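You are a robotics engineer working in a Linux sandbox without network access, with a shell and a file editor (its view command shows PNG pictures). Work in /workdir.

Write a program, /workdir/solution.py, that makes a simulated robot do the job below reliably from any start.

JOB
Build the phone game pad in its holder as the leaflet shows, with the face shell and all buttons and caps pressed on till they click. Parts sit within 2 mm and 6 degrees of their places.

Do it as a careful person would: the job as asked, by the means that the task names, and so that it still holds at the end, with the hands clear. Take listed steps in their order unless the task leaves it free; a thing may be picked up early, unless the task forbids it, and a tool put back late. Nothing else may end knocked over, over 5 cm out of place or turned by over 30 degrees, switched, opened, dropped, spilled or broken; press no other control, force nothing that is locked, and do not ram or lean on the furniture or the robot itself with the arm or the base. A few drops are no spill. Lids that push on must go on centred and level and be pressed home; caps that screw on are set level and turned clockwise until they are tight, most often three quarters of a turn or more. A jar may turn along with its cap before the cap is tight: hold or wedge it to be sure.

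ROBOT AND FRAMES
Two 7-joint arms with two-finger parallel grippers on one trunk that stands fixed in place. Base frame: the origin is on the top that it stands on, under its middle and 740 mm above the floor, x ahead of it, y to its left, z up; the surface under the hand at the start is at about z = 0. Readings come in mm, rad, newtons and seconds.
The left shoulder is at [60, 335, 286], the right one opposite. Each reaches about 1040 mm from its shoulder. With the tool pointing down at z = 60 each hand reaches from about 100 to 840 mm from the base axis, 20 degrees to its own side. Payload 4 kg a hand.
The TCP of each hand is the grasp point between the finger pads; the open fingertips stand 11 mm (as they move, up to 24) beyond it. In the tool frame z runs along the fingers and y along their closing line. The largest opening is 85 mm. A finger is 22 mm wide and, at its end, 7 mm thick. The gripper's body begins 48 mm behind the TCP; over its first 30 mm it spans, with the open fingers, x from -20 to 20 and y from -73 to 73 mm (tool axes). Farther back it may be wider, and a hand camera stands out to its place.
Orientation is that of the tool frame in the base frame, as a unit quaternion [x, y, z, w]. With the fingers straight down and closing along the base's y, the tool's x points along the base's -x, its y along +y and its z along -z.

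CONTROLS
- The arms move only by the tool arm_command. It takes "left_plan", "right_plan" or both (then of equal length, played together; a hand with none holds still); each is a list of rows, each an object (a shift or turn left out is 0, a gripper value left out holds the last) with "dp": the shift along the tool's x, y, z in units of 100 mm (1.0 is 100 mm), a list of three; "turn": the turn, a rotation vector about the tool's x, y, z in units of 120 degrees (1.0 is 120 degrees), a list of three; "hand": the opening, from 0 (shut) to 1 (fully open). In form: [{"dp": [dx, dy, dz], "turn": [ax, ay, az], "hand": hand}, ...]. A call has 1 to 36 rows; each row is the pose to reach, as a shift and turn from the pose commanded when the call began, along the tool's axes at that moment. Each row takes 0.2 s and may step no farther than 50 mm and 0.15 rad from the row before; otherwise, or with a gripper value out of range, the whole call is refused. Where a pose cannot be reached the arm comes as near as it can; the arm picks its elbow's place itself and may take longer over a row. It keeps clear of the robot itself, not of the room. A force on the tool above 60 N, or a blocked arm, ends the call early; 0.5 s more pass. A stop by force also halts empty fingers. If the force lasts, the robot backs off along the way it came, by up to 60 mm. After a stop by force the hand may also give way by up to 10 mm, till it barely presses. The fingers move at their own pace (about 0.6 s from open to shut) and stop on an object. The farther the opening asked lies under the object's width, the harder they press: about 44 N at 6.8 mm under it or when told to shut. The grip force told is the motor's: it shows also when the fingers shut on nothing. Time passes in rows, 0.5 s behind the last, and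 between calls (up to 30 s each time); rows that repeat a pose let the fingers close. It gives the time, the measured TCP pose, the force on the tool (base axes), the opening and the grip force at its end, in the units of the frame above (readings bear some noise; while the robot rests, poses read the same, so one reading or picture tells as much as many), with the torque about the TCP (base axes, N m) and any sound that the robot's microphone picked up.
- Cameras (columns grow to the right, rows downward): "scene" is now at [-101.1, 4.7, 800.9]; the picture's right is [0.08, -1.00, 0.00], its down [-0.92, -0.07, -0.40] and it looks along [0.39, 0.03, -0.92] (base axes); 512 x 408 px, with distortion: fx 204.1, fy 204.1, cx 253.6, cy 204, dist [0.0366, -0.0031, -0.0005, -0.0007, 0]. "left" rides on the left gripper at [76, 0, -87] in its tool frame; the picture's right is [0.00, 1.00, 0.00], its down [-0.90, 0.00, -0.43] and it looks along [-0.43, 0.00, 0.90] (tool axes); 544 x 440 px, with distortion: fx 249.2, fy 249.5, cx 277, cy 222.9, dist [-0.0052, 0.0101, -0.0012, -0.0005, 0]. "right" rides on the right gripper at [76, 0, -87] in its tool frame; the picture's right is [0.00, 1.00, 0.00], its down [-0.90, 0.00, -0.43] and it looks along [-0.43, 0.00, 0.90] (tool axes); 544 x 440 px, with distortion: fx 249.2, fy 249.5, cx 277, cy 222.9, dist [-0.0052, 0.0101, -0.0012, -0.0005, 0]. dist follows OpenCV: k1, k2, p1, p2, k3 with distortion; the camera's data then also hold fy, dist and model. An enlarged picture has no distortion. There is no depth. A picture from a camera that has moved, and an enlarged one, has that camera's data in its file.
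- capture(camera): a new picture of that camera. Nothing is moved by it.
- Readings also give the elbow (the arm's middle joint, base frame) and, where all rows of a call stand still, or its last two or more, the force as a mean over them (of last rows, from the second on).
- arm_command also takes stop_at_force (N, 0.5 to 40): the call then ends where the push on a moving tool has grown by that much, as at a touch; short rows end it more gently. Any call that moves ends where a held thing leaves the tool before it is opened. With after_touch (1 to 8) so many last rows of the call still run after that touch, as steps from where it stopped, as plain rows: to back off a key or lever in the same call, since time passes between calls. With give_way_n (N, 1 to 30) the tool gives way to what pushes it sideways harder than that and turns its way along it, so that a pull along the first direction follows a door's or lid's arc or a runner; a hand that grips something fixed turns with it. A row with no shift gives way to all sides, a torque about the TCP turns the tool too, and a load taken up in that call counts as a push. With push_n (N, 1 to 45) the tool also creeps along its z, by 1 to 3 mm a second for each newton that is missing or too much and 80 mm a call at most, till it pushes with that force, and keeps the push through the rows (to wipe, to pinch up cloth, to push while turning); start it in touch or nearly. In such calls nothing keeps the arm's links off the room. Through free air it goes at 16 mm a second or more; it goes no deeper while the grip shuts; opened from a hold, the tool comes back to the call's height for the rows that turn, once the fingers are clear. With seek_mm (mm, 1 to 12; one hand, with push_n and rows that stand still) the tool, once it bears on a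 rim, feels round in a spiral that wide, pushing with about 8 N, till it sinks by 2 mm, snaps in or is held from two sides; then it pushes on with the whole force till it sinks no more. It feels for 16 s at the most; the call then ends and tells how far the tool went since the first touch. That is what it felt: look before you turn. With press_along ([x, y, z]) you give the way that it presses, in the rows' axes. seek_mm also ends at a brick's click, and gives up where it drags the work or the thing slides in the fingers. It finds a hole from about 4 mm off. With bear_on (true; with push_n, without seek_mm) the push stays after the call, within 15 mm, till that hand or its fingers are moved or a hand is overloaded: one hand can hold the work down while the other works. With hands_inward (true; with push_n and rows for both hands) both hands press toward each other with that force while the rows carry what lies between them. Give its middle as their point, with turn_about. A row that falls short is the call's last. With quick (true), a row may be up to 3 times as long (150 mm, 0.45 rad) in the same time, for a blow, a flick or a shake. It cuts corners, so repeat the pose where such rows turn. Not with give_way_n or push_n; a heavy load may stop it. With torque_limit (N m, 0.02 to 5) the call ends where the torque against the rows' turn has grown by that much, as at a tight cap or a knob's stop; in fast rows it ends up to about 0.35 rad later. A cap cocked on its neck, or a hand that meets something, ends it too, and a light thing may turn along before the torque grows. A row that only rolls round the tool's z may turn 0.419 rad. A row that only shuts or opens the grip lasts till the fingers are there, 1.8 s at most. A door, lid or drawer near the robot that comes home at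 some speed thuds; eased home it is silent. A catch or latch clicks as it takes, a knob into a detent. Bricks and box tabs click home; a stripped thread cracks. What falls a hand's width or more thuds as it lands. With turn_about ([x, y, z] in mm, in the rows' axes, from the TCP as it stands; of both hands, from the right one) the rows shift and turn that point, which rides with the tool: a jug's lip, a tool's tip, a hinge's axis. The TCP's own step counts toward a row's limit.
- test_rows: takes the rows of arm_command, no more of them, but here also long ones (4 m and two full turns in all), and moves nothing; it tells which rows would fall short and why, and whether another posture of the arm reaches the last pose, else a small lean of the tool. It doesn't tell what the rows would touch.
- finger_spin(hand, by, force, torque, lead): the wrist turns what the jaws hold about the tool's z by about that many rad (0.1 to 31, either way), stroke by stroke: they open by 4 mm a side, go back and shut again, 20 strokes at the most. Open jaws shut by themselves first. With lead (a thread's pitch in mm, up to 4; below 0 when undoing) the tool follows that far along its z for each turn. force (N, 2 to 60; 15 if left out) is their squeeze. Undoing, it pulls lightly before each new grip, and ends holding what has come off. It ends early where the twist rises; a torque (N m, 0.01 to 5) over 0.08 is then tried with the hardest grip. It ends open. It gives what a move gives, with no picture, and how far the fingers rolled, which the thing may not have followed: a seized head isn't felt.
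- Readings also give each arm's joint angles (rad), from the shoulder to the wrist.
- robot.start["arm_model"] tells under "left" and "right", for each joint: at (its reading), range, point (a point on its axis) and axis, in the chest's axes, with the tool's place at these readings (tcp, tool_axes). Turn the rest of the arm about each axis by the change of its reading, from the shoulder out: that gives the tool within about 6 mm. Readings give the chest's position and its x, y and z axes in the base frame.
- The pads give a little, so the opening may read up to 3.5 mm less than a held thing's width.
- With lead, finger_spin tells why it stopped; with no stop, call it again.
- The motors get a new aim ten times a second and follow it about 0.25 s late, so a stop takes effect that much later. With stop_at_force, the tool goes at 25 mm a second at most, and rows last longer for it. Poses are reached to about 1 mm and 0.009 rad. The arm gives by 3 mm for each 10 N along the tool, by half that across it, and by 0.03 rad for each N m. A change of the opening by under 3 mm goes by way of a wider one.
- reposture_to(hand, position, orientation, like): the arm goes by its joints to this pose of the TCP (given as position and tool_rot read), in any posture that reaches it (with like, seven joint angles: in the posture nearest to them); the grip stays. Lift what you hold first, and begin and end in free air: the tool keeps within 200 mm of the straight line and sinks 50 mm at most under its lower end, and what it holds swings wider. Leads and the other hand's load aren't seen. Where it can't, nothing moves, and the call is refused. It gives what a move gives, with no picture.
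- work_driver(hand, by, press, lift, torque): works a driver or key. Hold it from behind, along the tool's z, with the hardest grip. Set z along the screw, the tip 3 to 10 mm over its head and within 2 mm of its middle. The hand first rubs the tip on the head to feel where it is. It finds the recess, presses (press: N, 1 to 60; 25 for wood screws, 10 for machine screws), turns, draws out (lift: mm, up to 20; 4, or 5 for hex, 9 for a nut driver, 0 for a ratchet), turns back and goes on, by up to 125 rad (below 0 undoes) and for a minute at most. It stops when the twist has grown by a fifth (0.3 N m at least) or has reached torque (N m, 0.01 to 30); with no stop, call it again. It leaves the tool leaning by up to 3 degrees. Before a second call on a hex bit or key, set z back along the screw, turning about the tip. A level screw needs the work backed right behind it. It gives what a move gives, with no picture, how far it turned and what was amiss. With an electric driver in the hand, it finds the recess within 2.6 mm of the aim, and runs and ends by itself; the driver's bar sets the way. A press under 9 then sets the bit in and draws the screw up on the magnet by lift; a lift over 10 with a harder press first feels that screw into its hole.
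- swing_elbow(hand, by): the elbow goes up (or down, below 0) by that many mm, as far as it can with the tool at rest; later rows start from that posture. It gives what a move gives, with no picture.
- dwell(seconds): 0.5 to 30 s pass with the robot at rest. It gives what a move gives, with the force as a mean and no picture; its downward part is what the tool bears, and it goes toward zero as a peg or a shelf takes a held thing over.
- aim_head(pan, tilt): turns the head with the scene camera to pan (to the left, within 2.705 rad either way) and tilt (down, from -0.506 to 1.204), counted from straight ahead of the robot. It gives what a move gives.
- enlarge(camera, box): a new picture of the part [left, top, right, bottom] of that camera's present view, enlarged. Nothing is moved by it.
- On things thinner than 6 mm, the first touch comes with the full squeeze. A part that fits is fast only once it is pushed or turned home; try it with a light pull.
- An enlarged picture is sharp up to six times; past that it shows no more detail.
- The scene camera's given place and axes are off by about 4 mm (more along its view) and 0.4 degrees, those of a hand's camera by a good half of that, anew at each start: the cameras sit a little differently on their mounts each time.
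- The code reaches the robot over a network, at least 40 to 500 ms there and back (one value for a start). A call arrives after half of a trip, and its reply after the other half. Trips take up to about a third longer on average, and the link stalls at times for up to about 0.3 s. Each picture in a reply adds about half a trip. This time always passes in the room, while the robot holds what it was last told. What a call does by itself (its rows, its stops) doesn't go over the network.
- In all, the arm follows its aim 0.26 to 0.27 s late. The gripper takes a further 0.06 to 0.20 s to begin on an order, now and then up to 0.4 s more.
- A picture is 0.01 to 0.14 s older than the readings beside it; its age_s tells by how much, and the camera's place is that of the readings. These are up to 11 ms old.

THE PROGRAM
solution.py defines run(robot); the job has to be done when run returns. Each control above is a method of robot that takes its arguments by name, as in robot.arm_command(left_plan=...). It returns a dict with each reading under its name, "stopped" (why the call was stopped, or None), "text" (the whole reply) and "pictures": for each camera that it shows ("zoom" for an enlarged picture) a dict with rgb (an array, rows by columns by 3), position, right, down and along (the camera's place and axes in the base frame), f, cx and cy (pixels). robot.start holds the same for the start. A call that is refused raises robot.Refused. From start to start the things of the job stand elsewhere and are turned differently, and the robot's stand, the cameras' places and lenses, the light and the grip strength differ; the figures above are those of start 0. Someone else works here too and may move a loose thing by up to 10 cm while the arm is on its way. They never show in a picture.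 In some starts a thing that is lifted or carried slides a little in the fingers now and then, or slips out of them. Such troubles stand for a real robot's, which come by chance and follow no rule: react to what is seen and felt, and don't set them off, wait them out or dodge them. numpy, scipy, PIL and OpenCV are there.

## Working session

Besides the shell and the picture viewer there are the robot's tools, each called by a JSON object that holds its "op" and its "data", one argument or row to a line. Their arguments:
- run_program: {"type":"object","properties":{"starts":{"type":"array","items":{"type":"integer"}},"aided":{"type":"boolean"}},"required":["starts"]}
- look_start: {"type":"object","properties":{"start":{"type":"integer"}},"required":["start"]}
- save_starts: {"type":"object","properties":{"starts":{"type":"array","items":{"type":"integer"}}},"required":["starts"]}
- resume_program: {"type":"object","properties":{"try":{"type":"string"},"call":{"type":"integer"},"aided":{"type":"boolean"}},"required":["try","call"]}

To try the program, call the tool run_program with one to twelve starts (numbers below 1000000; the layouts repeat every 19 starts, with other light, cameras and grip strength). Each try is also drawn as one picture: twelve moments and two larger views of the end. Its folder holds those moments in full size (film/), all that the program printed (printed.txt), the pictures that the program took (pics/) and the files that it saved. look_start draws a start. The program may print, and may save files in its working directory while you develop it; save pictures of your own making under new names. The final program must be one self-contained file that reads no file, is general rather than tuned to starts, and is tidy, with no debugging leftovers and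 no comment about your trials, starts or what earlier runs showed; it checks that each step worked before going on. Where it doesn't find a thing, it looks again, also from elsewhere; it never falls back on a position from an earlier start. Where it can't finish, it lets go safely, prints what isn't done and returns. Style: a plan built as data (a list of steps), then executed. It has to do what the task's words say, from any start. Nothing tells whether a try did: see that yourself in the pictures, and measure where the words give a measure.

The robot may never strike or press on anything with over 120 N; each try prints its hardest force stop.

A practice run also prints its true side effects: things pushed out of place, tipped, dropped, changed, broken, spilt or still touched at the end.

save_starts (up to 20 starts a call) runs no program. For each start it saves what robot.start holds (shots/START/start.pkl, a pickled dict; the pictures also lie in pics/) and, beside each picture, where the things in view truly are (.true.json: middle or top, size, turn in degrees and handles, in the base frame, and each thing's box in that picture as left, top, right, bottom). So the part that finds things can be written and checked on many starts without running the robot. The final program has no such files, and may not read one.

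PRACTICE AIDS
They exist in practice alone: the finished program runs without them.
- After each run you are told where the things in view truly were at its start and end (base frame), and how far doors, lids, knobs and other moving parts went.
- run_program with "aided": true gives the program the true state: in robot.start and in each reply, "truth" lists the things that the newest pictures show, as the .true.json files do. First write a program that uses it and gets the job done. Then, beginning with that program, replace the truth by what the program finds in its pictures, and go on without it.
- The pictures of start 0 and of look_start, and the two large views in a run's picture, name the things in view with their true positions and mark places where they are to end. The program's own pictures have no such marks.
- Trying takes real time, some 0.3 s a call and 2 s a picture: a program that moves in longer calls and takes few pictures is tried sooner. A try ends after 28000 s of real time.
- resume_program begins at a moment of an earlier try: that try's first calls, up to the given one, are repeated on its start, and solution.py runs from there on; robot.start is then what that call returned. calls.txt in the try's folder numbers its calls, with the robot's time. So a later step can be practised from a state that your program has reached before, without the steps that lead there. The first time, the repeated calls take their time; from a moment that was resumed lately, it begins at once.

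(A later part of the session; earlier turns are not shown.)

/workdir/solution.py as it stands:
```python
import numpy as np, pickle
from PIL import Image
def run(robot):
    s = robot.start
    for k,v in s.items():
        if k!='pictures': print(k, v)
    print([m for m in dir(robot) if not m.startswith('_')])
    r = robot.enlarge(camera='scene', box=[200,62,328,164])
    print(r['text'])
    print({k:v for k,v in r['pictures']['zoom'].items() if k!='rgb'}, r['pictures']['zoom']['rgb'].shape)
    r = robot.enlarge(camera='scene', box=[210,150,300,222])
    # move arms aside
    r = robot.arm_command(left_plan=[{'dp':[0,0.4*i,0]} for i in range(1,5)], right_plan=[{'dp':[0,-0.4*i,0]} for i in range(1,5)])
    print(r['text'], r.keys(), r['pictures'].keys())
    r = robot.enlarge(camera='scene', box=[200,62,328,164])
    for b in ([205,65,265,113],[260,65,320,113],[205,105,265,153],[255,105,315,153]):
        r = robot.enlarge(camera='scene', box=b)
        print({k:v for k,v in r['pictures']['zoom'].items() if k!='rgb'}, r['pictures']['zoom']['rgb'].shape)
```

View /workdir/tmp/a.png

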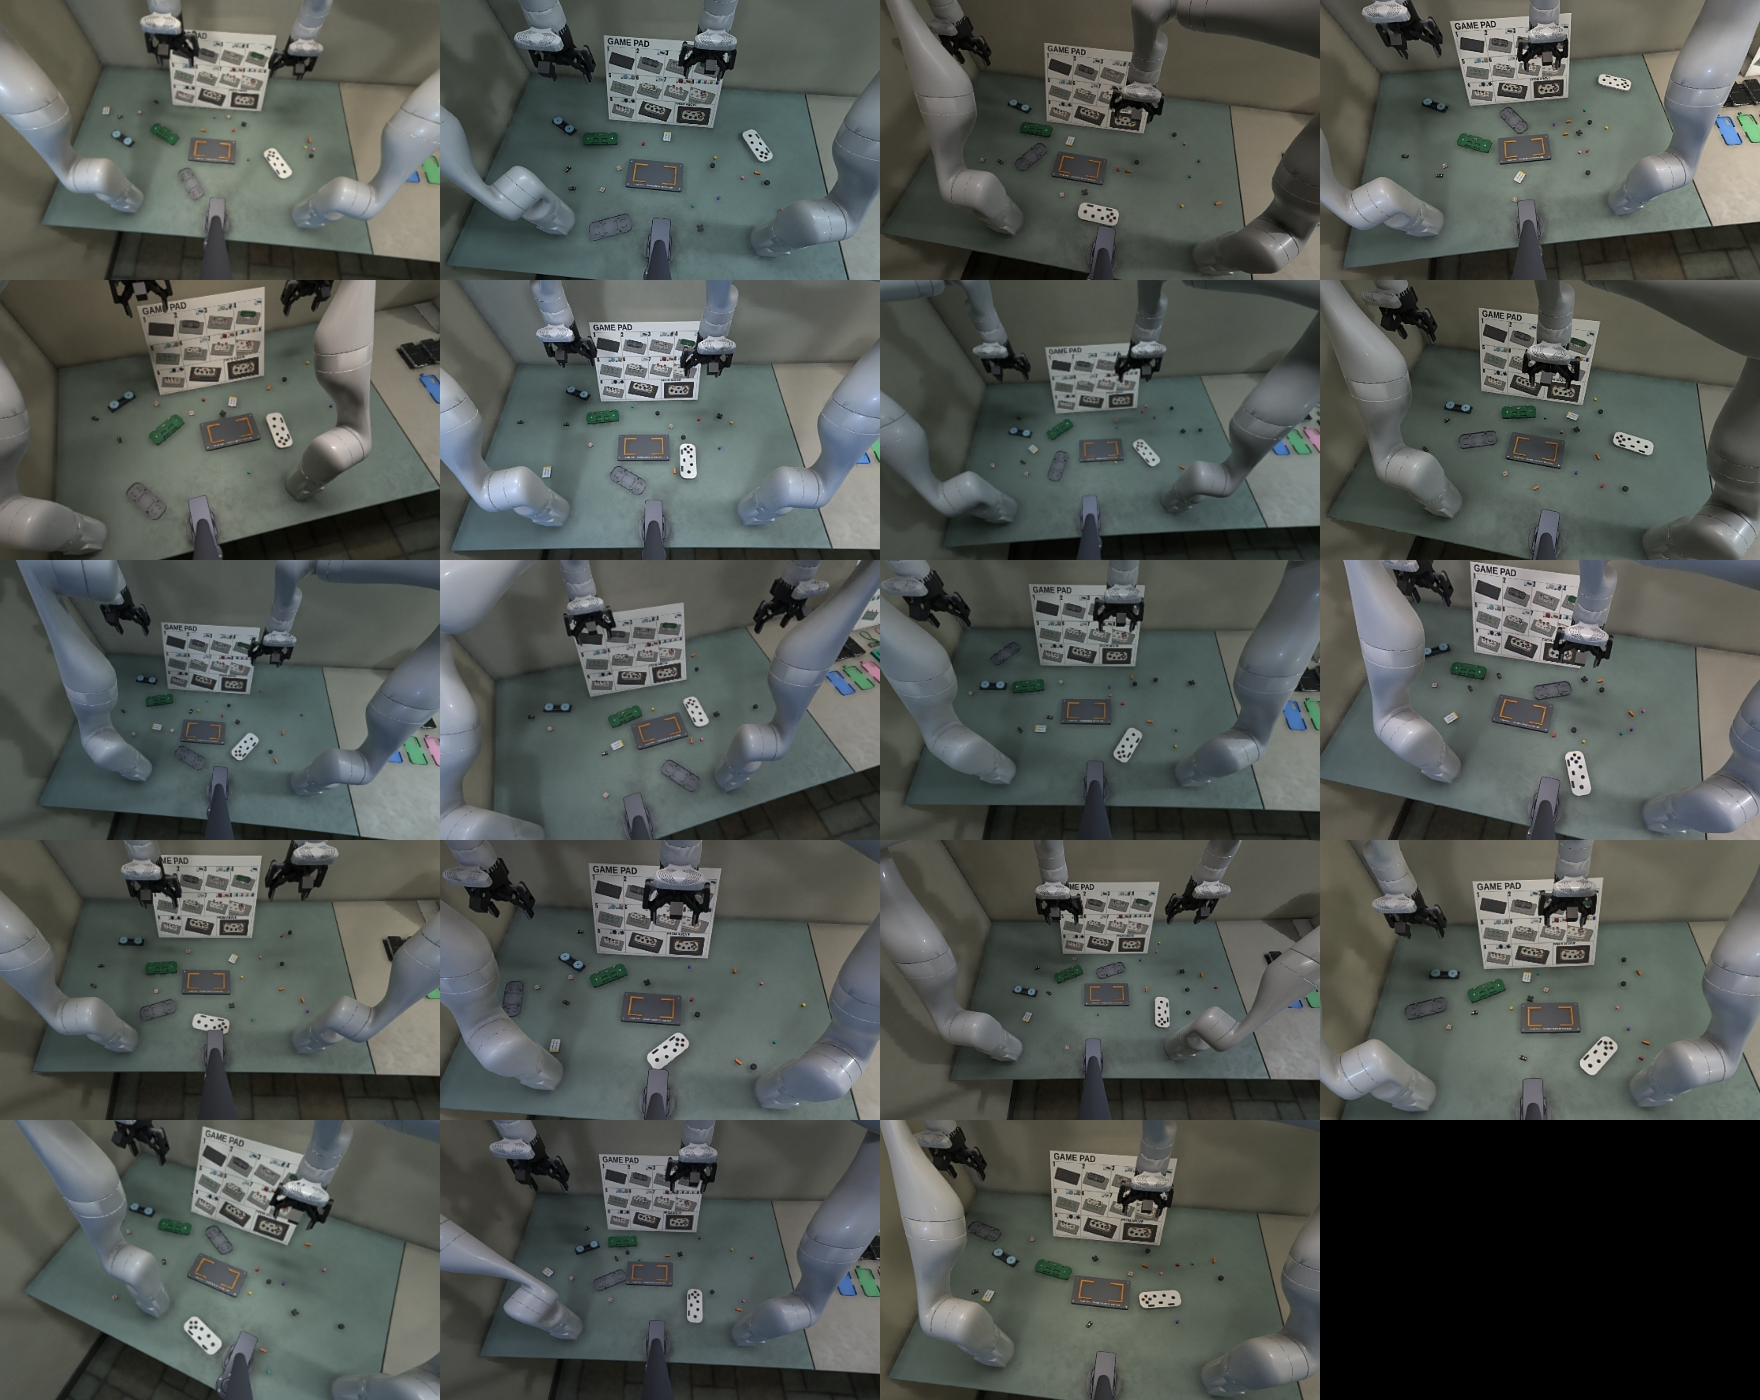

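```bash
cd /workdir; python3 - <<'EOF'
import json,glob,collections
allv=collections.defaultdict(list)
for i in range(19):
    seen={}
    for c in ('scene','left','right'):
        d=json.load(open(f'shots/{i}/pics/000_{c}.true.json'))
        if i==0 and c=='left': print(d.keys())
        for t in d['things']:
            seen[(t['name'],tuple(t['centre']))]=t
    print(i,len(seen))
    for (n,c),t in seen.items(): allv[n].append((i,int(c[0]),int(c[1]),int(t['yaw'])))
    for t in seen.values(): allv['size '+t['name']]=[t['size'],t['foot_top_z'],list(t.keys())]
for n,v in sorted(allv.items()): print(n,len(v),v)
EOF
```

```text
dict_keys(['time_s', 'things'])
0 16
1 16
2 16
3 16
4 16
5 16
6 16
7 16
8 16
9 16
10 16
11 16
12 16
13 16
14 16
15 16
16 16
17 16
18 16
circuit board 19 [(0, 366, 258, -119), (1, 383, 263, -84), (2, 447, 358, -90), (3, 348, 180, -113), (4, 364, 57, -58), (5, 444, 211, -83), (6, 426, 130, -53), (7, 452, 184, -76), (8, 405, 325, -75), (9, 402, -50, -80), (10, 418, 286, -83), (11, 433, 382, -89), (12, 366, 229, -85), (13, 423, 205, -60), (14, 411, 115, -65), (15, 414, 163, -66), (16, 374, 435, -78), (17, 463, 171, -85), (18, 374, 224, -101)]
contact rubber 38 [(0, 340, 463, -118), (0, 310, 406, -118), (1, 446, 446, -122), (1, 413, 391, -122), (2, 566, 500, -106), (2, 548, 439, -106), (3, 561, 372, -118), (3, 532, 316, -118), (4, 509, 230, -61), (4, 540, 174, -61), (5, 583, 361, -115), (5, 557, 303, -115), (6, 425, 349, -106), (6, 408, 287, -106), (7, 427, 457, -91), (7, 426, 393, -91), (8, 528, 451, -96), (8, 521, 387, -96), (9, 530, 231, -107), (9, 511, 170, -107), (10, 419, 465, -90), (10, 418, 401, -90), (11, 480, 565, -57), (11, 516, 512, -57), (12, 501, 407, -91), (12, 500, 343, -91), (13, 487, 377, -120), (13, 455, 321, -120), (14, 326, 338,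 -102), (14, 312, 276, -102), (15, 489, 355, -93), (15, 486, 291, -93), (16, 387, 633, -85), (16, 393, 569, -85), (17, 410, 356, -65), (17, 437, 298, -65), (18, 419, 443, -116), (18, 391, 386, -116)]
direction cross 19 [(0, 448, -93, -157), (1, 78, -127, -34), (2, 205, 98, -20), (3, 348, -237, -18), (4, 379, -156, 179), (5, 444, -275, 108), (6, 379, -464, -8), (7, 414, -47, 82), (8, 313, -66, 19), (9, 303, -401, 62), (10, 442, -405, -120), (11, 487, -53, -87), (12, 196, -65, 52), (13, 401, 62, 72), (14, 420, -422, 47), (15, 375, 5, 119), (16, 232, -115, 102), (17, 402, -94, 63), (18, 437, 76, -12)]
face shell 19 [(0, 265, -238, 34), (1, 411, -335, -152), (2, 133, 36, -92), (3, 583, -436, -115), (4, 264, -333, 180), (5, 243, -130, -3), (6, 275, -265, 31), (7, 393, -254, 80), (8, 195, -102, 141), (9, 338, -326, 3), (10, 161, -122, 148), (11, 131, -80, 20), (12, 120, 16, -101), (13, 156, -26, -48), (14, 214, -297, 173), (15, 165, -208, -46), (16, 26, 136, 71), (17, 163, -149, -3), (18, 296, -165, 101)]
home button 16 [(0, 412, -47, 139), (1, 379, 95, 150), (2, 322, -9, 30), (4, 459, -100, -119), (5, 430, -189, -86), (6, 511, -291, 161), (7, 213, -159, -40), (8, 344, 8, -154), (10, 339, -110, -101), (11, 242, 15, -48), (12, 539, -300, 135), (13, 348, -98, 140), (14, 334, -562, 72), (16, 334, 60, -44), (17, 398, -414, 107), (18, 449, -231, -85)]
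leaflet 1 [(4, 613, -153, -90)]
lower shell 19 [(0, 148, 112, -144), (1, 54, 165, -69), (2, 315, 338, 149), (3, 440, 19, 36), (4, 125, 160, -142), (5, 171, 93, 59), (6, 237, 133, -17), (7, 303, 306, 110), (8, 126, 133, 65), (9, 113, -177, 39), (10, 595, 412, 139), (11, 418, 55, 113), (12, 178, 225, -72), (13, 303, 517, 12), (14, 433, -86, -70), (15, 346, 367, 106), (16, 395, 248, 58), (17, 265, 206, 118), (18, 519, 534, -109)]
pad battery 19 [(0, 462, 546, -172), (1, 421, 6, 178), (2, 416, 203, -6), (3, 187, 16, 143), (4, 424, -206, 157), (5, 202, 393, -176), (6, 323, 248, 44), (7, 474, -24, -106), (8, 258, 306, -97), (9, 289, 8, 101), (10, 224, 213, -92), (11, 229, 377, 140), (12, 416, -76, 153), (13, 146, 330, 2), (14, 195, 281, -20), (15, 470, 17, 170), (16, 300, 661, 159), (17, 291, 475, -122), (18, 241, 427, -11)]
play button 26 [(0, 273, -118, 44), (0, 353, -363, -5), (1, 344, -179, -23), (2, 418, -318, -139), (2, 219, -252, 76), (3, 400, -143, 15), (4, 535, -554, -15), (5, 298, -258, -137), (5, 413, -320, 86), (6, 470, -344, -123), (6, 236, -124, 53), (6, 542, -316, -143), (6, 422, -149, -93), (7, 243, -67, -157), (7, 394, 7, -102), (8, 378, -368, -26), (8, 362, 125, -134), (8, 505, -178, 72), (8, 422, 91, -160), (9, 402, -166, 11), (10, 419, -57, 96), (11, 321, -239, 109), (14, 490, -233, 156), (15, 339, 70, 67), (17, 497, -187, 114), (17, 436, -329, -145)]
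rumble motor 36 [(0, 541, 331, -36), (0, 438, 478, -131), (1, 244, 357, 61), (1, 173, 323, 6), (2, 272, 451, -26), (3, 319, 444, 171), (3, 225, 310, -7), (4, 363, 226, -78), (4, 470, 305, 152), (5, 420, 547, -1), (5, 410, 359, 0), (6, 505, 339, -44), (7, 228, 481, -38), (7, 363, 451, -118), (8, 356, 162, 67), (8, 329, 488, -42), (9, 509, 306, 165), (9, 271, 59, -4), (10, 275, 184, 173), (10, 219, 295, -52), (11, 438, 264, 128), (11, 360, 353, 133), (12, 375, 487, 8), (12, 280, 499, 149), (13, 303, 334, -23), (13, 621, 350, -170), (14, 446, 270, 16), (14, 312, 201, -34), (15, 162, 30, 160), (15, 326, 199, 9), (16, 215, 395, 131), (16, 572, 451, 32), (17, 372, 191, 116), (17, 532, 350, 45), (18, 180, 64, 55), (18, 251, 481, 31)]
shoulder bar 28 [(0, 399, 89, 78), (0, 390, -385, -3), (1, 297, -329, -99), (2, 321, -48, 95), (3, 408, -204, 95), (3, 350, -182, 94), (4, 453, -363, 130), (6, 460, -150, 179), (7, 318, -134, -147), (8, 278, -272, 173), (9, 224, -263, -15), (9, 634, -435, -66), (10, 471, -156, 156), (11, 382, -234, 50), (11, 495, -112, -60), (12, 272, -272, -74), (12, 223, -349, 12), (13, 481, -254, 171), (13, 140, -243, 52), (14, 402, -512, 170), (14, 326, -244, -14), (15, 484, -402, 16), (15, 206, -367, -109), (16, 520, -78, 98), (16, 68, -63, -87), (17, 394, -38, -86), (18, 484, -365, -12), (18, 429, -112, -106)]
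size circuit board 3 [[135.0, 55.0, 7.0], [11.0, 18.0], ['name', 'centre', 'size', 'yaw', 'tilt', 'foot_top_z', 'box']]
size contact rubber 3 [[33.0, 33.0, 5.0], [11.0, 16.0], ['name', 'centre', 'size', 'yaw', 'tilt', 'foot_top_z']]
size direction cross 3 [[25.0, 25.0, 15.0], [0.0, 15.0], ['name', 'centre', 'size', 'yaw', 'tilt', 'foot_top_z', 'box']]
size face shell 3 [[140.0, 60.0, 16.0], [0.0, 16.0], ['name', 'centre', 'size', 'yaw', 'tilt', 'foot_top_z', 'box']]
size home button 3 [[14.0, 8.0, 11.0], [0.0, 11.0], ['name', 'centre', 'size', 'yaw', 'tilt', 'foot_top_z', 'box']]
size leaflet 3 [[420.0, 193.0, 265.0], [0.0, 265.0], ['name', 'centre', 'size', 'yaw', 'tilt', 'foot_top_z', 'box']]
size lower shell 3 [[140.0, 60.0, 18.0], [0.0, 18.0], ['name', 'centre', 'size', 'yaw', 'tilt', 'foot_top_z']]
size pad battery 3 [[42.0, 28.0, 8.0], [0.0, 9.0], ['name', 'centre', 'size', 'yaw', 'tilt', 'foot_top_z']]
size play button 3 [[10.0, 10.0, 12.0], [0.0, 12.0], ['name', 'centre', 'size', 'yaw', 'tilt', 'foot_top_z', 'box']]
size rumble motor 3 [[12.0, 24.0, 10.0], [0.0, 10.0], ['name', 'centre', 'size', 'yaw', 'tilt', 'foot_top_z']]
size shoulder bar 3 [[22.0, 6.0, 12.0], [0.0, 12.0], ['name', 'centre', 'size', 'yaw', 'tilt', 'foot_top_z', 'box']]
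size stick module 3 [[16.0, 16.0, 16.0], [0.0, 16.0], ['name', 'centre', 'size', 'yaw', 'tilt', 'foot_top_z', 'box']]
size thumb cap 3 [[18.0, 18.0, 15.0], [0.0, 15.0], ['name', 'centre', 'size', 'yaw', 'tilt', 'foot_top_z', 'box']]
stick module 32 [(0, 484, -21, -55), (0, 469, 392, -26), (1, 178, 216, -105), (1, 266, 171, 33), (2, 181, 179, -162), (2, 265, 520, -176), (3, 263, 291, -65), (3, 105, 40, 74), (4, 483, 78, 129), (4, 411, -44, 85), (5, 399, -71, -9), (5, 314, 248, 48), (7, 191, 173, 129), (9, 122, 84, 36), (9, 432, 239, -162), (10, 442, 151, -56), (10, 379, 519, -115), (11, 343, 483, 13), (12, 451, 121, -8), (12, 258, 240, -170), (13, 354, 447, -156), (13, 403, 339, -170), (14, 63, 106, -94), (14, 498, 90, 46), (15, 273, 277, -102), (15, 414, -53, -25), (16, 273, 591, 40), (16, 16, 479, 151), (17, 266, 370, 140), (17, 175, 192, 168), (18, 389, -60, -13), (18, 502, 334, 94)]
thumb cap 32 [(1, 261, -358, -105), (1, 309, -169, -64), (2, 527, -219, 146), (2, 365, -77, 161), (3, 176, -237, 156), (3, 393, -288, 152), (4, 476, -433, -102), (5, 459, -17, 115), (5, 344, -119, -15), (6, 381, -547, 146), (6, 520, -443, 33), (7, 216, -232, 45), (7, 514, -130, 174), (8, 401, -20, -32), (9, 290, -567, 66), (9, 547, -416, -57), (10, 455, -255, 106), (10, 434, -166, 3), (11, 456, -121, 29), (11, 274, -47, 137), (12, 389, -284, -48), (12, 554, -337, 168), (13, 289, -117, 79), (13, 128, -286, 97), (14, 323, -429, -82), (15, 543, -357, 93), (15, 433, -336, -65), (16, 303, 5, 5), (16, 251, -267, -173), (17, 401, 143, -75), (18, 406, -379, -74), (18, 496, -119, 55)]
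```

{"op": "look_start", "data": {
  "start": 12
}}

```text
clock: 0.0
left_position: [424.6, 176.1, 287.7]
left_tool_rot: [0.0, 1.0, 0.0, 0.0]
left_ft_force: [-0.3, 0.5, 0.3]
left_wrist_torque: [0.0, -0.01, 0.02]
left_grip_width: 85.3
left_finger_force: 0.0
left_joint angles: [-0.065, 0.29, -0.606, 1.637, 0.171, 1.269, 2.569]
left_elbow: [175.6, 345.2, 688.4]
right_position: [412.1, -204.2, 335.0]
right_tool_rot: [0.0, 1.0, 0.0, 0.0]
right_ft_force: [0.1, 0.4, -0.6]
right_wrist_torque: [-0.01, -0.02, 0.02]
right_grip_width: 85.5
right_finger_force: 0.1
right_joint angles: [-0.552, 0.379, -1.258, 1.574, 0.363, 1.452, 2.414]
right_elbow: [183.0, -416.0, 676.1]
chest position: [0.1, 0.0, 285.9]
chest axes: [[1.0, 0.0004, 0.0], [-0.0004, 1.0, 0.0], [0.0, 0.0, 1.0]]
head pan, tilt: [0.01, 1.201]
pictures: runs/003_start12/pics/000_scene.png, runs/003_start12/pics/000_right.png, runs/003_start12/pics/000_left.png
```

```bash
cd /workdir; mkdir -p dev; cat > dev/lib0.py <<'EOF'
import numpy as np, pickle, os, sys, time
from scipy.spatial.transform import Rotation as Rot
BASE={'left':np.array([60.,330.]),'right':np.array([60.,-330.])}
def wrap(a): return (a+np.pi)%(2*np.pi)-np.pi
def Rdown(psi):
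    c,s=np.cos(psi),np.sin(psi)
    return np.array([[c,s,0],[s,-c,0],[0,0,-1.]])
def yaw_of(R): return np.arctan2(R[1,0],R[0,0])
class Bot:
    def __init__(s,robot):
        s.r=robot; s.last=robot.start; s.cmd={}; s.log=[]
        for h in BASE: s.sync(h)
    def pose(s,h): return np.array(s.last[h+'_position'],float), Rot.from_quat(s.last[h+'_tool_rot']).as_matrix()
    def sync(s,h): s.cmd[h]=s.pose(h)
    def rows(s,h,poses,hand=None):
        p0,R0=s.cmd[h]; out=[]
        for p,R in poses:
            row={'dp':list(map(float,R0.T@(p-p0)/100)),'turn':list(map(float,Rot.from_matrix(R0.T@R).as_rotvec()/np.radians(120)))}
            if hand is not None: row['hand']=float(hand)
            out.append(row)
        return out
    def run(s,h,poses,hand=None,**kw):
        for i in range(0,len(poses),18):
            part=poses[i:i+18]
            r=s.r.arm_command(**{h+'_plan':s.rows(h,part,hand)},**kw); s.last=r
            if r['stopped']:
                print('stopped',r['stopped']); s.sync(h); return r
            s.cmd[h]=part[-1]
        return r
    def rel(s,h,p,psi):
        d=p[:2]-BASE[h]; return wrap(psi-np.arctan2(d[1],d[0]))
    def path(s,h,p,psi,step=40):
        p0,R0=s.cmd[h]; p=np.array(p,float); psi0=yaw_of(R0)
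        q7=s.last[h+'_joint angles'][6]*(1 if h=='right' else -1)
        f0=s.rel(h,p0,psi0); f0=q7+wrap(f0-q7)
        f1=s.rel(h,p,psi)
        d0=p0[:2]-BASE[h]; d1=p[:2]-BASE[h]
        dpsi=f1-f0+wrap(np.arctan2(d1[1],d1[0])-np.arctan2(d0[1],d0[0]))
        n=int(max(1,np.ceil(np.linalg.norm(p-p0)/step),np.ceil(abs(dpsi)/0.14)))
        return [(p0+(p-p0)*k/n,Rdown(psi0+dpsi*k/n)) for k in range(1,n+1)]
    def go(s,h,p,psi,hand=None,step=40,**kw):
        r=s.run(h,s.path(h,p,psi,step),hand,**kw)
        q,R=s.pose(h); print(h,'go',np.round(p,1),round(float(np.degrees(psi)),1),'err',np.round(q-p,2),np.round(Rot.from_matrix(R@Rdown(psi).T).as_rotvec(),4),'J',r[h+'_joint angles'],'t',r['clock'])
        return r
    def cam(s,h):
        p,R=s.pose(h)
        return p+R@[76,0,-87], R@np.array([[0,1,0],[-.9026,0,-.4305],[-.4305,0,.9026]]).T
    def zoom(s,h,P,w=90,tag=''):
        c,Rc=s.cam(h); v=Rc.T@(np.array(P,float)-c); u=277+249.2*v[0]/v[2]; t=222.9+249.5*v[1]/v[2]
        hh=w*440/544
        u=np.clip(u,w/2,544-w/2); t=np.clip(t,hh/2,440-hh/2)
        r=s.r.enlarge(camera=h,box=[int(u-w/2),int(t-hh/2),int(u+w/2),int(t+hh/2)])
        pic=r['pictures']['zoom']; s.log.append(dict(tag=tag,hand=h,pic=pic,pose=s.pose(h),truth=r.get('truth'),P=P,joints=s.last[h+'_joint angles']))
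        return pic
    def save(s,name='log.pkl'): pickle.dump(s.log,open(name,'wb'))
EOF
cat > dev/e1.py <<'EOF'
def run(robot):
    print(os.getcwd(), os.listdir('.'), os.path.exists('/workdir/dev'))
    b=Bot(robot)
    b.go('right',[350,-450,250],np.radians(90))
    T={}
    for t in robot.start['truth']: T.setdefault(t['name'],[]).append(t)
    def views(h,P,name,big,yaws):
        P=np.array(P,float)
        for k,psi in enumerate(np.radians(yaws)):
            x=np.array([np.cos(psi),np.sin(psi),0])
            z=90 if big else 60
            off=76 if k==0 else 0
            b.go(h,[*(P-off*x)[:2],z],psi)
            b.zoom(h,P,230 if big else 90,name)
            if big and k==0:
                y=np.array([x[1],-x[0],0])
                for d in (-45,0,45): b.zoom(h,P+d*y,100,name)
    b.go('left',[300,100,150],0)
    views('left',[300,0,10],'holder',True,[0,-90,90])
    views('left',T['lower shell'][0]['centre'],'lower',True,[-54,36,-144])
    views('left',T['circuit board'][0]['centre'],'board',True,[-29,61,-119])
    views('left',T['contact rubber'][0]['centre'],'rubber',False,[0,90])
    views('left',T['rumble motor'][1]['centre'],'motor',False,[49,-41,139])
    views('left',T['stick module'][1]['centre'],'stick',False,[-26,64])
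    views('left',T['pad battery'][0]['centre'],'battery',False,[8,98])
    b.go('left',[350,450,250],0)
    b.go('right',[300,-200,150],0)
    views('right',T['face shell'][0]['centre'],'face',True,[-56,34,124])
    views('right',T['shoulder bar'][1]['centre'],'bar',False,[-3,87])
    views('right',T['play button'][1]['centre'],'button',False,[-3,87])
    views('right',T['home button'][0]['centre'],'home',False,[139,-131])
    views('right',T['direction cross'][0]['centre'],'cross',False,[113,-112])
    b.go('right',[300,-300,200],0)
    r=robot.capture(camera='right'); print(r['truth'])
    b.save()
EOF
cat dev/lib0.py dev/e1.py > solution.py
```

```text
(no output)
```

{"op": "run_program", "data": {
  "starts": [0],
  "aided": true
}}

```text
start 0: the program ran to its end; ended at 127 s after 83 calls; force stops 0; side effects: none; picture: runs/004_start0/film.png
truly, at the start (base frame, mm): lower shell middle [148.0, 112.0, 9.0], turned -144.0 degrees; pad battery middle [462.0, 546.0, 4.0], turned -172.0 degrees; circuit board middle [366.0, 258.0, 14.0], turned -119.0 degrees; rumble motor middle [541.0, 331.0, 5.0], turned -36.0 degrees; stick module middle [484.0, -21.0, 8.0], turned -55.0 degrees; contact rubber middle [340.0, 463.0, 14.0], turned -118.0 degrees; rumble motor middle [438.0, 478.0, 5.0], turned -131.0 degrees; stick module middle [469.0, 392.0, 8.0], turned -26.0 degrees; contact rubber middle [310.0, 406.0, 14.0], turned -118.0 degrees; face shell middle [265.0, -238.0, 8.0], turned 34.0 degrees; shoulder bar middle [399.0, 89.0, 6.0], turned 78.0 degrees; shoulder bar middle [390.0, -385.0, 6.0], turned -3.0 degrees; direction cross middle [448.0, -93.0, 7.0], turned -157.0 degrees; home button middle [412.0, -47.0, 6.0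], turned 139.0 degrees; play button middle [273.0, -118.0, 6.0], turned 44.0 degrees; play button middle [353.0, -363.0, 6.0], turned -5.0 degrees
truly, at the end (base frame, mm): lower shell middle [148.0, 112.0, 9.0], turned -144.0 degrees; pad battery middle [462.0, 546.0, 4.0], turned -172.0 degrees; circuit board middle [366.0, 258.0, 14.0], turned -119.0 degrees; rumble motor middle [541.0, 331.0, 5.0], turned -36.0 degrees; stick module middle [484.0, -21.0, 8.0], turned -55.0 degrees; contact rubber middle [340.0, 463.0, 14.0], turned -118.0 degrees; rumble motor middle [438.0, 478.0, 5.0], turned -131.0 degrees; stick module middle [469.0, 392.0, 8.0], turned -26.0 degrees; contact rubber middle [310.0, 406.0, 14.0], turned -118.0 degrees; face shell middle [315.0, -211.0, 8.0], turned 35.0 degrees; shoulder bar middle [399.0, 89.0, 6.0], turned 78.0 degrees; thumb cap middle [313.0, -384.0, 7.0], turned -179.0 degrees; shoulder bar middle [390.0, -385.0, 6.0], turned -3.0 degrees; thumb cap middle [206.0, -476.0, 7.0], turned -129.0 degrees; direction cross middle [448.0, -93.0, 7.0], turned -157.0 degrees; home button middle [412.0, -47.0, 6.0], turned 139.0 degrees
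.023, 0.742] t 115.5
right go [448. -93.  60.] -112.0 err [-0.4  2.6  1.1] [ 0.0061 -0.0055  0.0042] J [0.503, 0.667, -0.072, 1.808, 0.068, 0.663, -2.562] t 122.8
right go [ 300 -300  200] 0.0 err [ 1.8 -0.4  0.4] [ 0.002 -0.002  0.004] J [-0.569, 0.016, -0.681, 2.236, 0.009, 0.892, -0.113] t 126.6
[{'name': 'lower shell', 'centre': [148.0, 112.0, 9.0], 'size': [140.0, 60.0, 18.0], 'yaw': -144.0, 'tilt': 0, 'foot_top_z': [0.0, 18.0]}, {'name': 'pad battery', 'centre': [462.0, 546.0, 4.0], 'size': [42.0, 28.0, 8.0], 'yaw': -172.0, 'tilt': 0, 'foot_top_z': [0.0, 9.0]}, {'name': 'circuit board', 'centre': [366.0, 258.0, 14.0], 'size': [135.0, 55.0, 7.0], 'yaw': -119.0, 'tilt': 0, 'foot_top_z': [11.0, 18.0]}, {'name': 'rumble motor', 'centre': [541.0, 331.0, 5.0], 'size': [12.0, 24.0, 10.0], 'yaw': -36.0, 'tilt': 0, 'foot_top_z': [0.0, 10.0]}, {'name': 'stick module', 'centre': [484.0, -21.0, 8.0], 'size': [16.0, 16.0, 16.0], 'yaw': -55.0, 'tilt': 0, 'foot_top_z': [0.0, 16.0]}, {'name': 'contact rubber', 'centre': [340.0, 463.0, 14.0], 'size': [33.0, 33.0, 5.0], 'yaw': -118.0, 'tilt': 0, 'foot_top_z': [11.0, 16.0]}, {'name': 'rumble motor', 'centre': [438.0, 478.0, 5.0], 'size': [12.0, 24.0, 10.0], 'yaw': -131.0, 'tilt': 0, 'foot_top_z': [0.0, 10.0]}, {'name': 'stick module', 'centre': [469.0, 392.0, 8.0], 'size': [16.0, 16.0, 16.0], 'yaw': -26.0, 'tilt': 0, 'foot_top_z': [0.0, 16.0]}, {'name': 'contact rubber', 'centre': [310.0, 406.0, 14.0], 'size': [33.0, 33.0, 5.0], 'yaw': -118.0, 'tilt': 0, 'foot_top_z': [11.0, 16.0]}, {'name': 'face shell', 'centre': [315.0, -211.0, 8.0], 'size': [140.0, 60.0, 16.0], 'yaw': 35.0, 'tilt': 0, 'foot_top_z': [0.0, 16.0]}, {'name': 'shoulder bar', 'centre': [399.0, 89.0, 6.0], 'size': [22.0, 6.0, 12.0], 'yaw': 78.0, 'tilt': 0, 'foot_top_z':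 [0.0, 12.0]}, {'name': 'thumb cap', 'centre': [313.0, -384.0, 7.0], 'size': [18.0, 18.0, 15.0], 'yaw': -179.0, 'tilt': 0, 'foot_top_z': [0.0, 15.0]}, {'name': 'shoulder bar', 'centre': [390.0, -385.0, 6.0], 'size': [22.0, 6.0, 12.0], 'yaw': -3.0, 'tilt': 0, 'foot_top_z': [0.0, 12.0]}, {'name': 'thumb cap', 'centre': [206.0, -476.0, 7.0], 'size': [18.0, 18.0, 15.0], 'yaw': -129.0, 'tilt': 0, 'foot_top_z': [0.0, 15.0]}, {'name': 'direction cross', 'centre': [448.0, -93.0, 7.0], 'size': [25.0, 25.0, 15.0], 'yaw': -157.0, 'tilt': 0, 'foot_top_z': [0.0, 15.0]}, {'name': 'home button', 'centre': [412.0, -47.0, 6.0], 'size': [14.0, 8.0, 11.0], 'yaw': 139.0, 'tilt': 0, 'foot_top_z': [0.0, 11.0]}]
```

```bash
cd /workdir; ls runs/004_start0 runs/004_start0/pics | head -30; cut -c1-200 runs/004_start0/printed.txt | head -50
```

```text
runs/004_start0:
calls.txt
film
film.png
log.pkl
pics
printed.txt
solution.py

runs/004_start0/pics:
000_left.json
000_left.png
000_right.json
000_right.png
000_scene.json
000_scene.png
006_zoom.json
006_zoom.png
007_zoom.json
007_zoom.png
008_zoom.json
008_zoom.png
009_zoom.json
009_zoom.png
012_zoom.json
012_zoom.png
016_zoom.json
016_zoom.png
018_zoom.json
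018_zoom.png
/workdir/runs/004_start0 ['.link', 'solution.py', 'printed.txt', 'pics'] True
right go [ 350 -450  250] 90.0 err [-0.1  0.2  0.8] [ 0.0042 -0.0014  0.0014] J [-0.871, 0.11, -0.515, 1.953, 0.056, 1.093, 1.904] t 3.1
left go [300 100 150] 0.0 err [ 0.9  0.1 -0.7] [-0.002 -0.004  0.002] J [0.627, 0.293, -0.162, 2.105, 0.072, 0.745, -0.838] t 8.9
left go [224.   0.  90.] 0.0 err [ 0.7 -0.4 -0.7] [ 0.    -0.002  0.002] J [0.991, 0.485, -0.152, 2.066, 0.127, 0.597, -1.236] t 10.5
left go [300.   0.  90.] -90.0 err [ 0.4 -0.6  0. ] [-0.0014  0.0014  0.0028] J [0.536, 0.621, -0.583, 1.927, 0.494, 0.738, 0.164] t 14.2
left go [300.   0.  90.] 90.0 err [-0.1 -0.4  0. ] [-0.0057  0.      0.0028] J [1.147, 0.541, 0.291, 1.955, -0.244, 0.674, -2.276] t 20.3
left go [103.3 173.5  90. ] -54.0 err [ 36.97 -32.49   0.5 ] [0.0018 0.0036 0.4763] J [0.305, 0.48, -1.124, 2.529, 0.873, 0.571, -1.7] t 24.9
left go [148. 112.  90.] 36.0 err [59.8 -5.6  0.4] [ 0.0006 -0.0019  0.47  ] J [0.463, 0.412, -0.661, 2.361, 0.534, 0.508, -2.658] t 28.7
left go [148. 112.  90.] -144.0 err [59.3 -6.3  0.5] [-0.0012  0.0038  0.4717] J [0.077, 0.876, -1.435, 2.349, 1.105, 1.016, -0.201] t 34.7
left go [299.5 294.8  90. ] -29.0 err [-62.93 -65.75   0.8 ] [-0.0009  0.0044 -0.4632] J [-0.452, 0.801, -1.508, 2.531, 1.098, 0.932, -0.925] t 37.4
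left go [366. 258.  90.] 61.0 err [-86.3 -92.2  -0.3] [ 4.000e-04  7.300e-03 -4.616e-01] J [-0.133, 0.588, -1.051, 2.33, 0.85, 0.688, -2.161] t 41.1
left go [366. 258.  90.] -119.0 err [-85.7 -91.8   0.8] [-0.0038  0.0025 -0.4679] J [-0.258, 1.138, -1.653, 2.328, 1.194, 1.332, 0.501] t 47.2
stopped stopped in row 11 (left hand): the arm was blocked (upper arm on something outside); the commanded pose is now the measured one
left go [264. 463.  60.] 0.0 err [  14.7 -159.4   11.7] [-0.0021  0.0043 -1.2914] J [-0.784, 0.948, -1.487, 2.51, 1.22, 1.035, -0.309] t 50.9
stopped stopped in row 5 (left hand): the arm was blocked (upper arm on something outside); the commanded pose is now the measured one
left go [340. 463.  60.] 90.0 err [ -49.5 -139.7   10.7] [-1.8000e-03 -1.8000e-03 -2.4381e+00] J [-0.867, 0.904, -1.426, 2.485, 1.216, 0.976, -0.588] t 52.6
stopped stopped in row 3 (left hand): the arm was blocked (upper arm on something outside); the commanded pose is now the measured one
left go [388.1 420.6  60. ] 49.0 err [-91.24 -94.44  10.2 ] [-0.0031 -0.0039 -1.6088] J [-0.878, 0.892, -1.4, 2.466, 1.21, 0.956, -0.66] t 53.9
stopped stopped in row 2 (left hand): the arm was blocked (upper arm on something outside); the commanded pose is now the measured one
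left go [438. 478.  60.] -41.0 err [-134.3 -150.6   11.5] [-0.0009 -0.0082 -0.0532] J [-0.88, 0.892, -1.4, 2.452, 1.211, 0.963, -0.632] t 55.0
stopped stopped in row 3 (left hand): the arm was blocked (upper arm on something outside); the commanded pose is now the measured one
left go [438. 478.  60.] 139.0 err [-130.1 -147.9   10.3] [-0.0032 -0.0087 -3.0796] J [-0.887, 0.885, -1.372, 2.431, 1.194, 0.948, -0.698] t 56.2
stopped stopped in row 2 (left hand): the arm was blocked (upper arm on something outside); the commanded pose is now the measured one
left go [400.7 425.3  60. ] -26.0 err [-83.19 -90.82  10.7 ] [ 0.0054 -0.0033 -0.1979] J [-0.874, 0.838, -1.312, 2.409, 1.176, 0.901, -0.644] t 58.2
left go [469. 392.  60.] 64.0 err [-0.2 -0.5  0.1] [-0.0013 -0.0055  0.0019] J [-0.719, 0.81, -0.873, 1.932, 0.86, 0.82, -1.754] t 61.6
stopped stopped in row 5 (left hand): the arm was blocked (upper arm on something outside); the commanded pose is now the measured one
left go [386.7 535.4  60. ] 8.0 err [ 52.76 -90.22   1.6 ] [ 0.0042 -0.0017  0.6013] J [-0.899, 0.81, -0.927, 1.983, 0.908, 0.833, -1.295] t 64.0
left go [462. 546.  60.] 98.0 err [-0.3  0.1  0.6] [0.0028 0.0002 0.0005] J [-0.937, 0.801, -0.702, 1.784, 0.689, 0.82, -1.817] t 66.4
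left go [350 450 250] 0.0 err [ 0.6  0.4 -0.6] [ 0.004  0.002 -0.004] J [-1.484, 0.595, -1.641, 1.941, 0.621, 1.307, -0.353] t 69.9
right go [ 300 -200  150] 0.0 err [-1.7  1.   1.3] [-0.004  0.004  0.006] J [0.387, 0.173, -0.126, 2.267, 0.035, 0.707, -0.531] t 73.0
right go [ 222.5 -175.    90. ] -56.0 err [-1.6  -1.11  2.8 ] [0.0009 0.0018 0.0036] J [0.784, 0.25, 0.033, 2.506, -0.024, 0.386, -1.702] t 75.1
right go [ 265. -238.   90.] 34.0 err [-0.8  1.2  0.7] [ 0.0025 -0.0013  0.0096] J [0.099, 0.288, -0.386, 2.496, 0.279, 0.389, -0.127] t 78.8
right go [ 265. -238.   90.] 124.0 err [-0.9  0.7  1. ] [ 0.0053 -0.0028  0.0081] J [-0.267, 0.389, -0.857, 2.485, 0.663, 0.48, 1.014] t 82.0
right go [ 314.1 -381.    60. ] -3.0 err [-0.1   1.92  1.4 ] [0.008  0.0018 0.0004] J [-0.318, 0.419, -0.147, 2.431, 0.178, 0.304, -0.038] t 86.0
right go [ 390. -385.   60.] 87.0 err [0.  1.7 0.9] [0.     0.     0.0043] J [-0.609, 0.592, -0.606, 2.19, 0.658, 0.546, 1.026] t 89.2
right go [ 277.1 -359.    60. ] -3.0 err [0.6  0.62 1.4 ] [0.0041 0.0039 0.0064] J [-0.855, 0.595, -0.984, 2.529, 1.122, 0.543, -1.143] t 94.1
right go [ 353. -363.   60.] 87.0 err [-0.1  1.8  1.7] [0.0071 0.0012 0.0043] J [-0.939, 0.925, -1.292, 2.3, 1.19, 0.963, 0.379] t 97.3
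right go [469.4 -96.9  60. ] 139.0 err [-0.16  3.16  2.8 ] [ 0.0019 -0.0007  0.0088] J [-0.138, 1.141, -1.283, 1.716, 1.166, 1.248, 0.986] t 99.7
right go [412. -47.  60.] -131.0 err [-1.7  2.4  2.3] [0.0036 0.0017 0.0032] J [0.653, 0.66, -0.038, 1.817, 0.031, 0.665, -2.991] t 107.9
right go [ 477.7 -163.    60. ] 113.0 err [-1.    2.26  0.9 ] [0.0072 0.     0.0072] J [-0.243, 0.97, -1.068, 1.803, 1.002, 1.023, 0.742] t 115.5
right go [448. -93.  60.] -112.0 err [-0.4  2.6  1.1] [ 0.0061 -0.0055  0.0042] J [0.503, 0.667, -0.072, 1.808, 0.068, 0.663, -2.562] t 122.8
right go [ 300 -300  200] 0.0 err [ 1.8 -0.4  0.4] [ 0.002 -0.002  0.004] J [-0.569, 0.016, -0.681, 2.236, 0.009, 0.892, -0.113] t 126.6
[{'name': 'lower shell', 'centre': [148.0, 112.0, 9.0], 'size': [140.0, 60.0, 18.0], 'yaw': -144.0, 'tilt': 0, 'foot_top_z': [0.0, 18.0]}, {'name': 'pad battery', 'centre': [462.0, 546.0, 4.0], 'size'
```

```bash
cd /workdir; python3 - <<'EOF'
import pickle
from PIL import Image
L=pickle.load(open('runs/004_start0/log.pkl','rb'))
for i,l in enumerate(L): print(i,l['tag'],round(l['pic']['f']),l['pic']['rgb'].shape, end=' | ')
def M(idx,out,cols):
    ims=[Image.fromarray(L[i]['pic']['rgb']) for i in idx]
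    w,h=544,442
    m=Image.new('RGB',(w*cols,h*((len(ims)+cols-1)//cols)))
    for k,i in enumerate(ims): m.paste(i,((k%cols)*w,(k//cols)*h))
    m.save(out)
M([0,1,2,3,4,5,6,7,8],'tmp/a.png',3)
M([23,25,26,27,28,29,30,31,32,33,34,35,36,37,38,39],'tmp/b.png',4)
EOF
tail -5 runs/004_start0/calls.txt | cut -c1-300
```

```text
0 holder 589 (442, 544, 3) | 1 holder 1357 (442, 544, 3) | 2 holder 1356 (442, 544, 3) | 3 holder 1355 (442, 544, 3) | 4 holder 589 (442, 544, 3) | 5 holder 589 (442, 544, 3) | 6 lower 589 (442, 544, 3) | 7 lower 1357 (442, 544, 3) | 8 lower 1355 (442, 544, 3) | 9 lower 1353 (442, 544, 3) | 10 lower 590 (442, 544, 3) | 11 lower 589 (442, 544, 3) | 12 board 593 (442, 544, 3) | 13 board 1360 (442, 544, 3) | 14 board 1358 (442, 544, 3) | 15 board 1360 (442, 544, 3) | 16 board 590 (442, 544, 3) | 17 board 589 (442, 544, 3) | 18 rubber 1505 (442, 544, 3) | 19 rubber 1505 (442, 544, 3) | 20 motor 1512 (442, 544, 3) | 21 motor 1512 (442, 544, 3) | 22 motor 1512 (442, 544, 3) | 23 stick 1508 (442, 544, 3) | 24 stick 1506 (442, 544, 3) | 25 battery 1510 (442, 544, 3) | 26 battery 1506 (442, 544, 3) | 27 face 589 (442, 544, 3) | 28 face 1356 (442, 544, 3) | 29 face 1356 (442, 544, 3) | 30 face 1355 (442, 544, 3) | 31 face 589 (442, 544, 3) | 32 face 589 (442, 544, 3) | 33 bar 1507 (442, 544, 3) | 34 bar 1506 (442, 544, 3) | 35 button 1507 (442, 544, 3) | 36 button 1506 (442, 544, 3) | 37 home 1507 (442, 544, 3) | 38 home 1506 (442, 544, 3) | 39 cross 1507 (442, 544, 3) | 40 cross 1506 (442, 544, 3) | 79 120.0 s arm_command
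80 122.8 s arm_command
81 122.9 s enlarge
82 126.6 s arm_command
83 126.7 s capture
```

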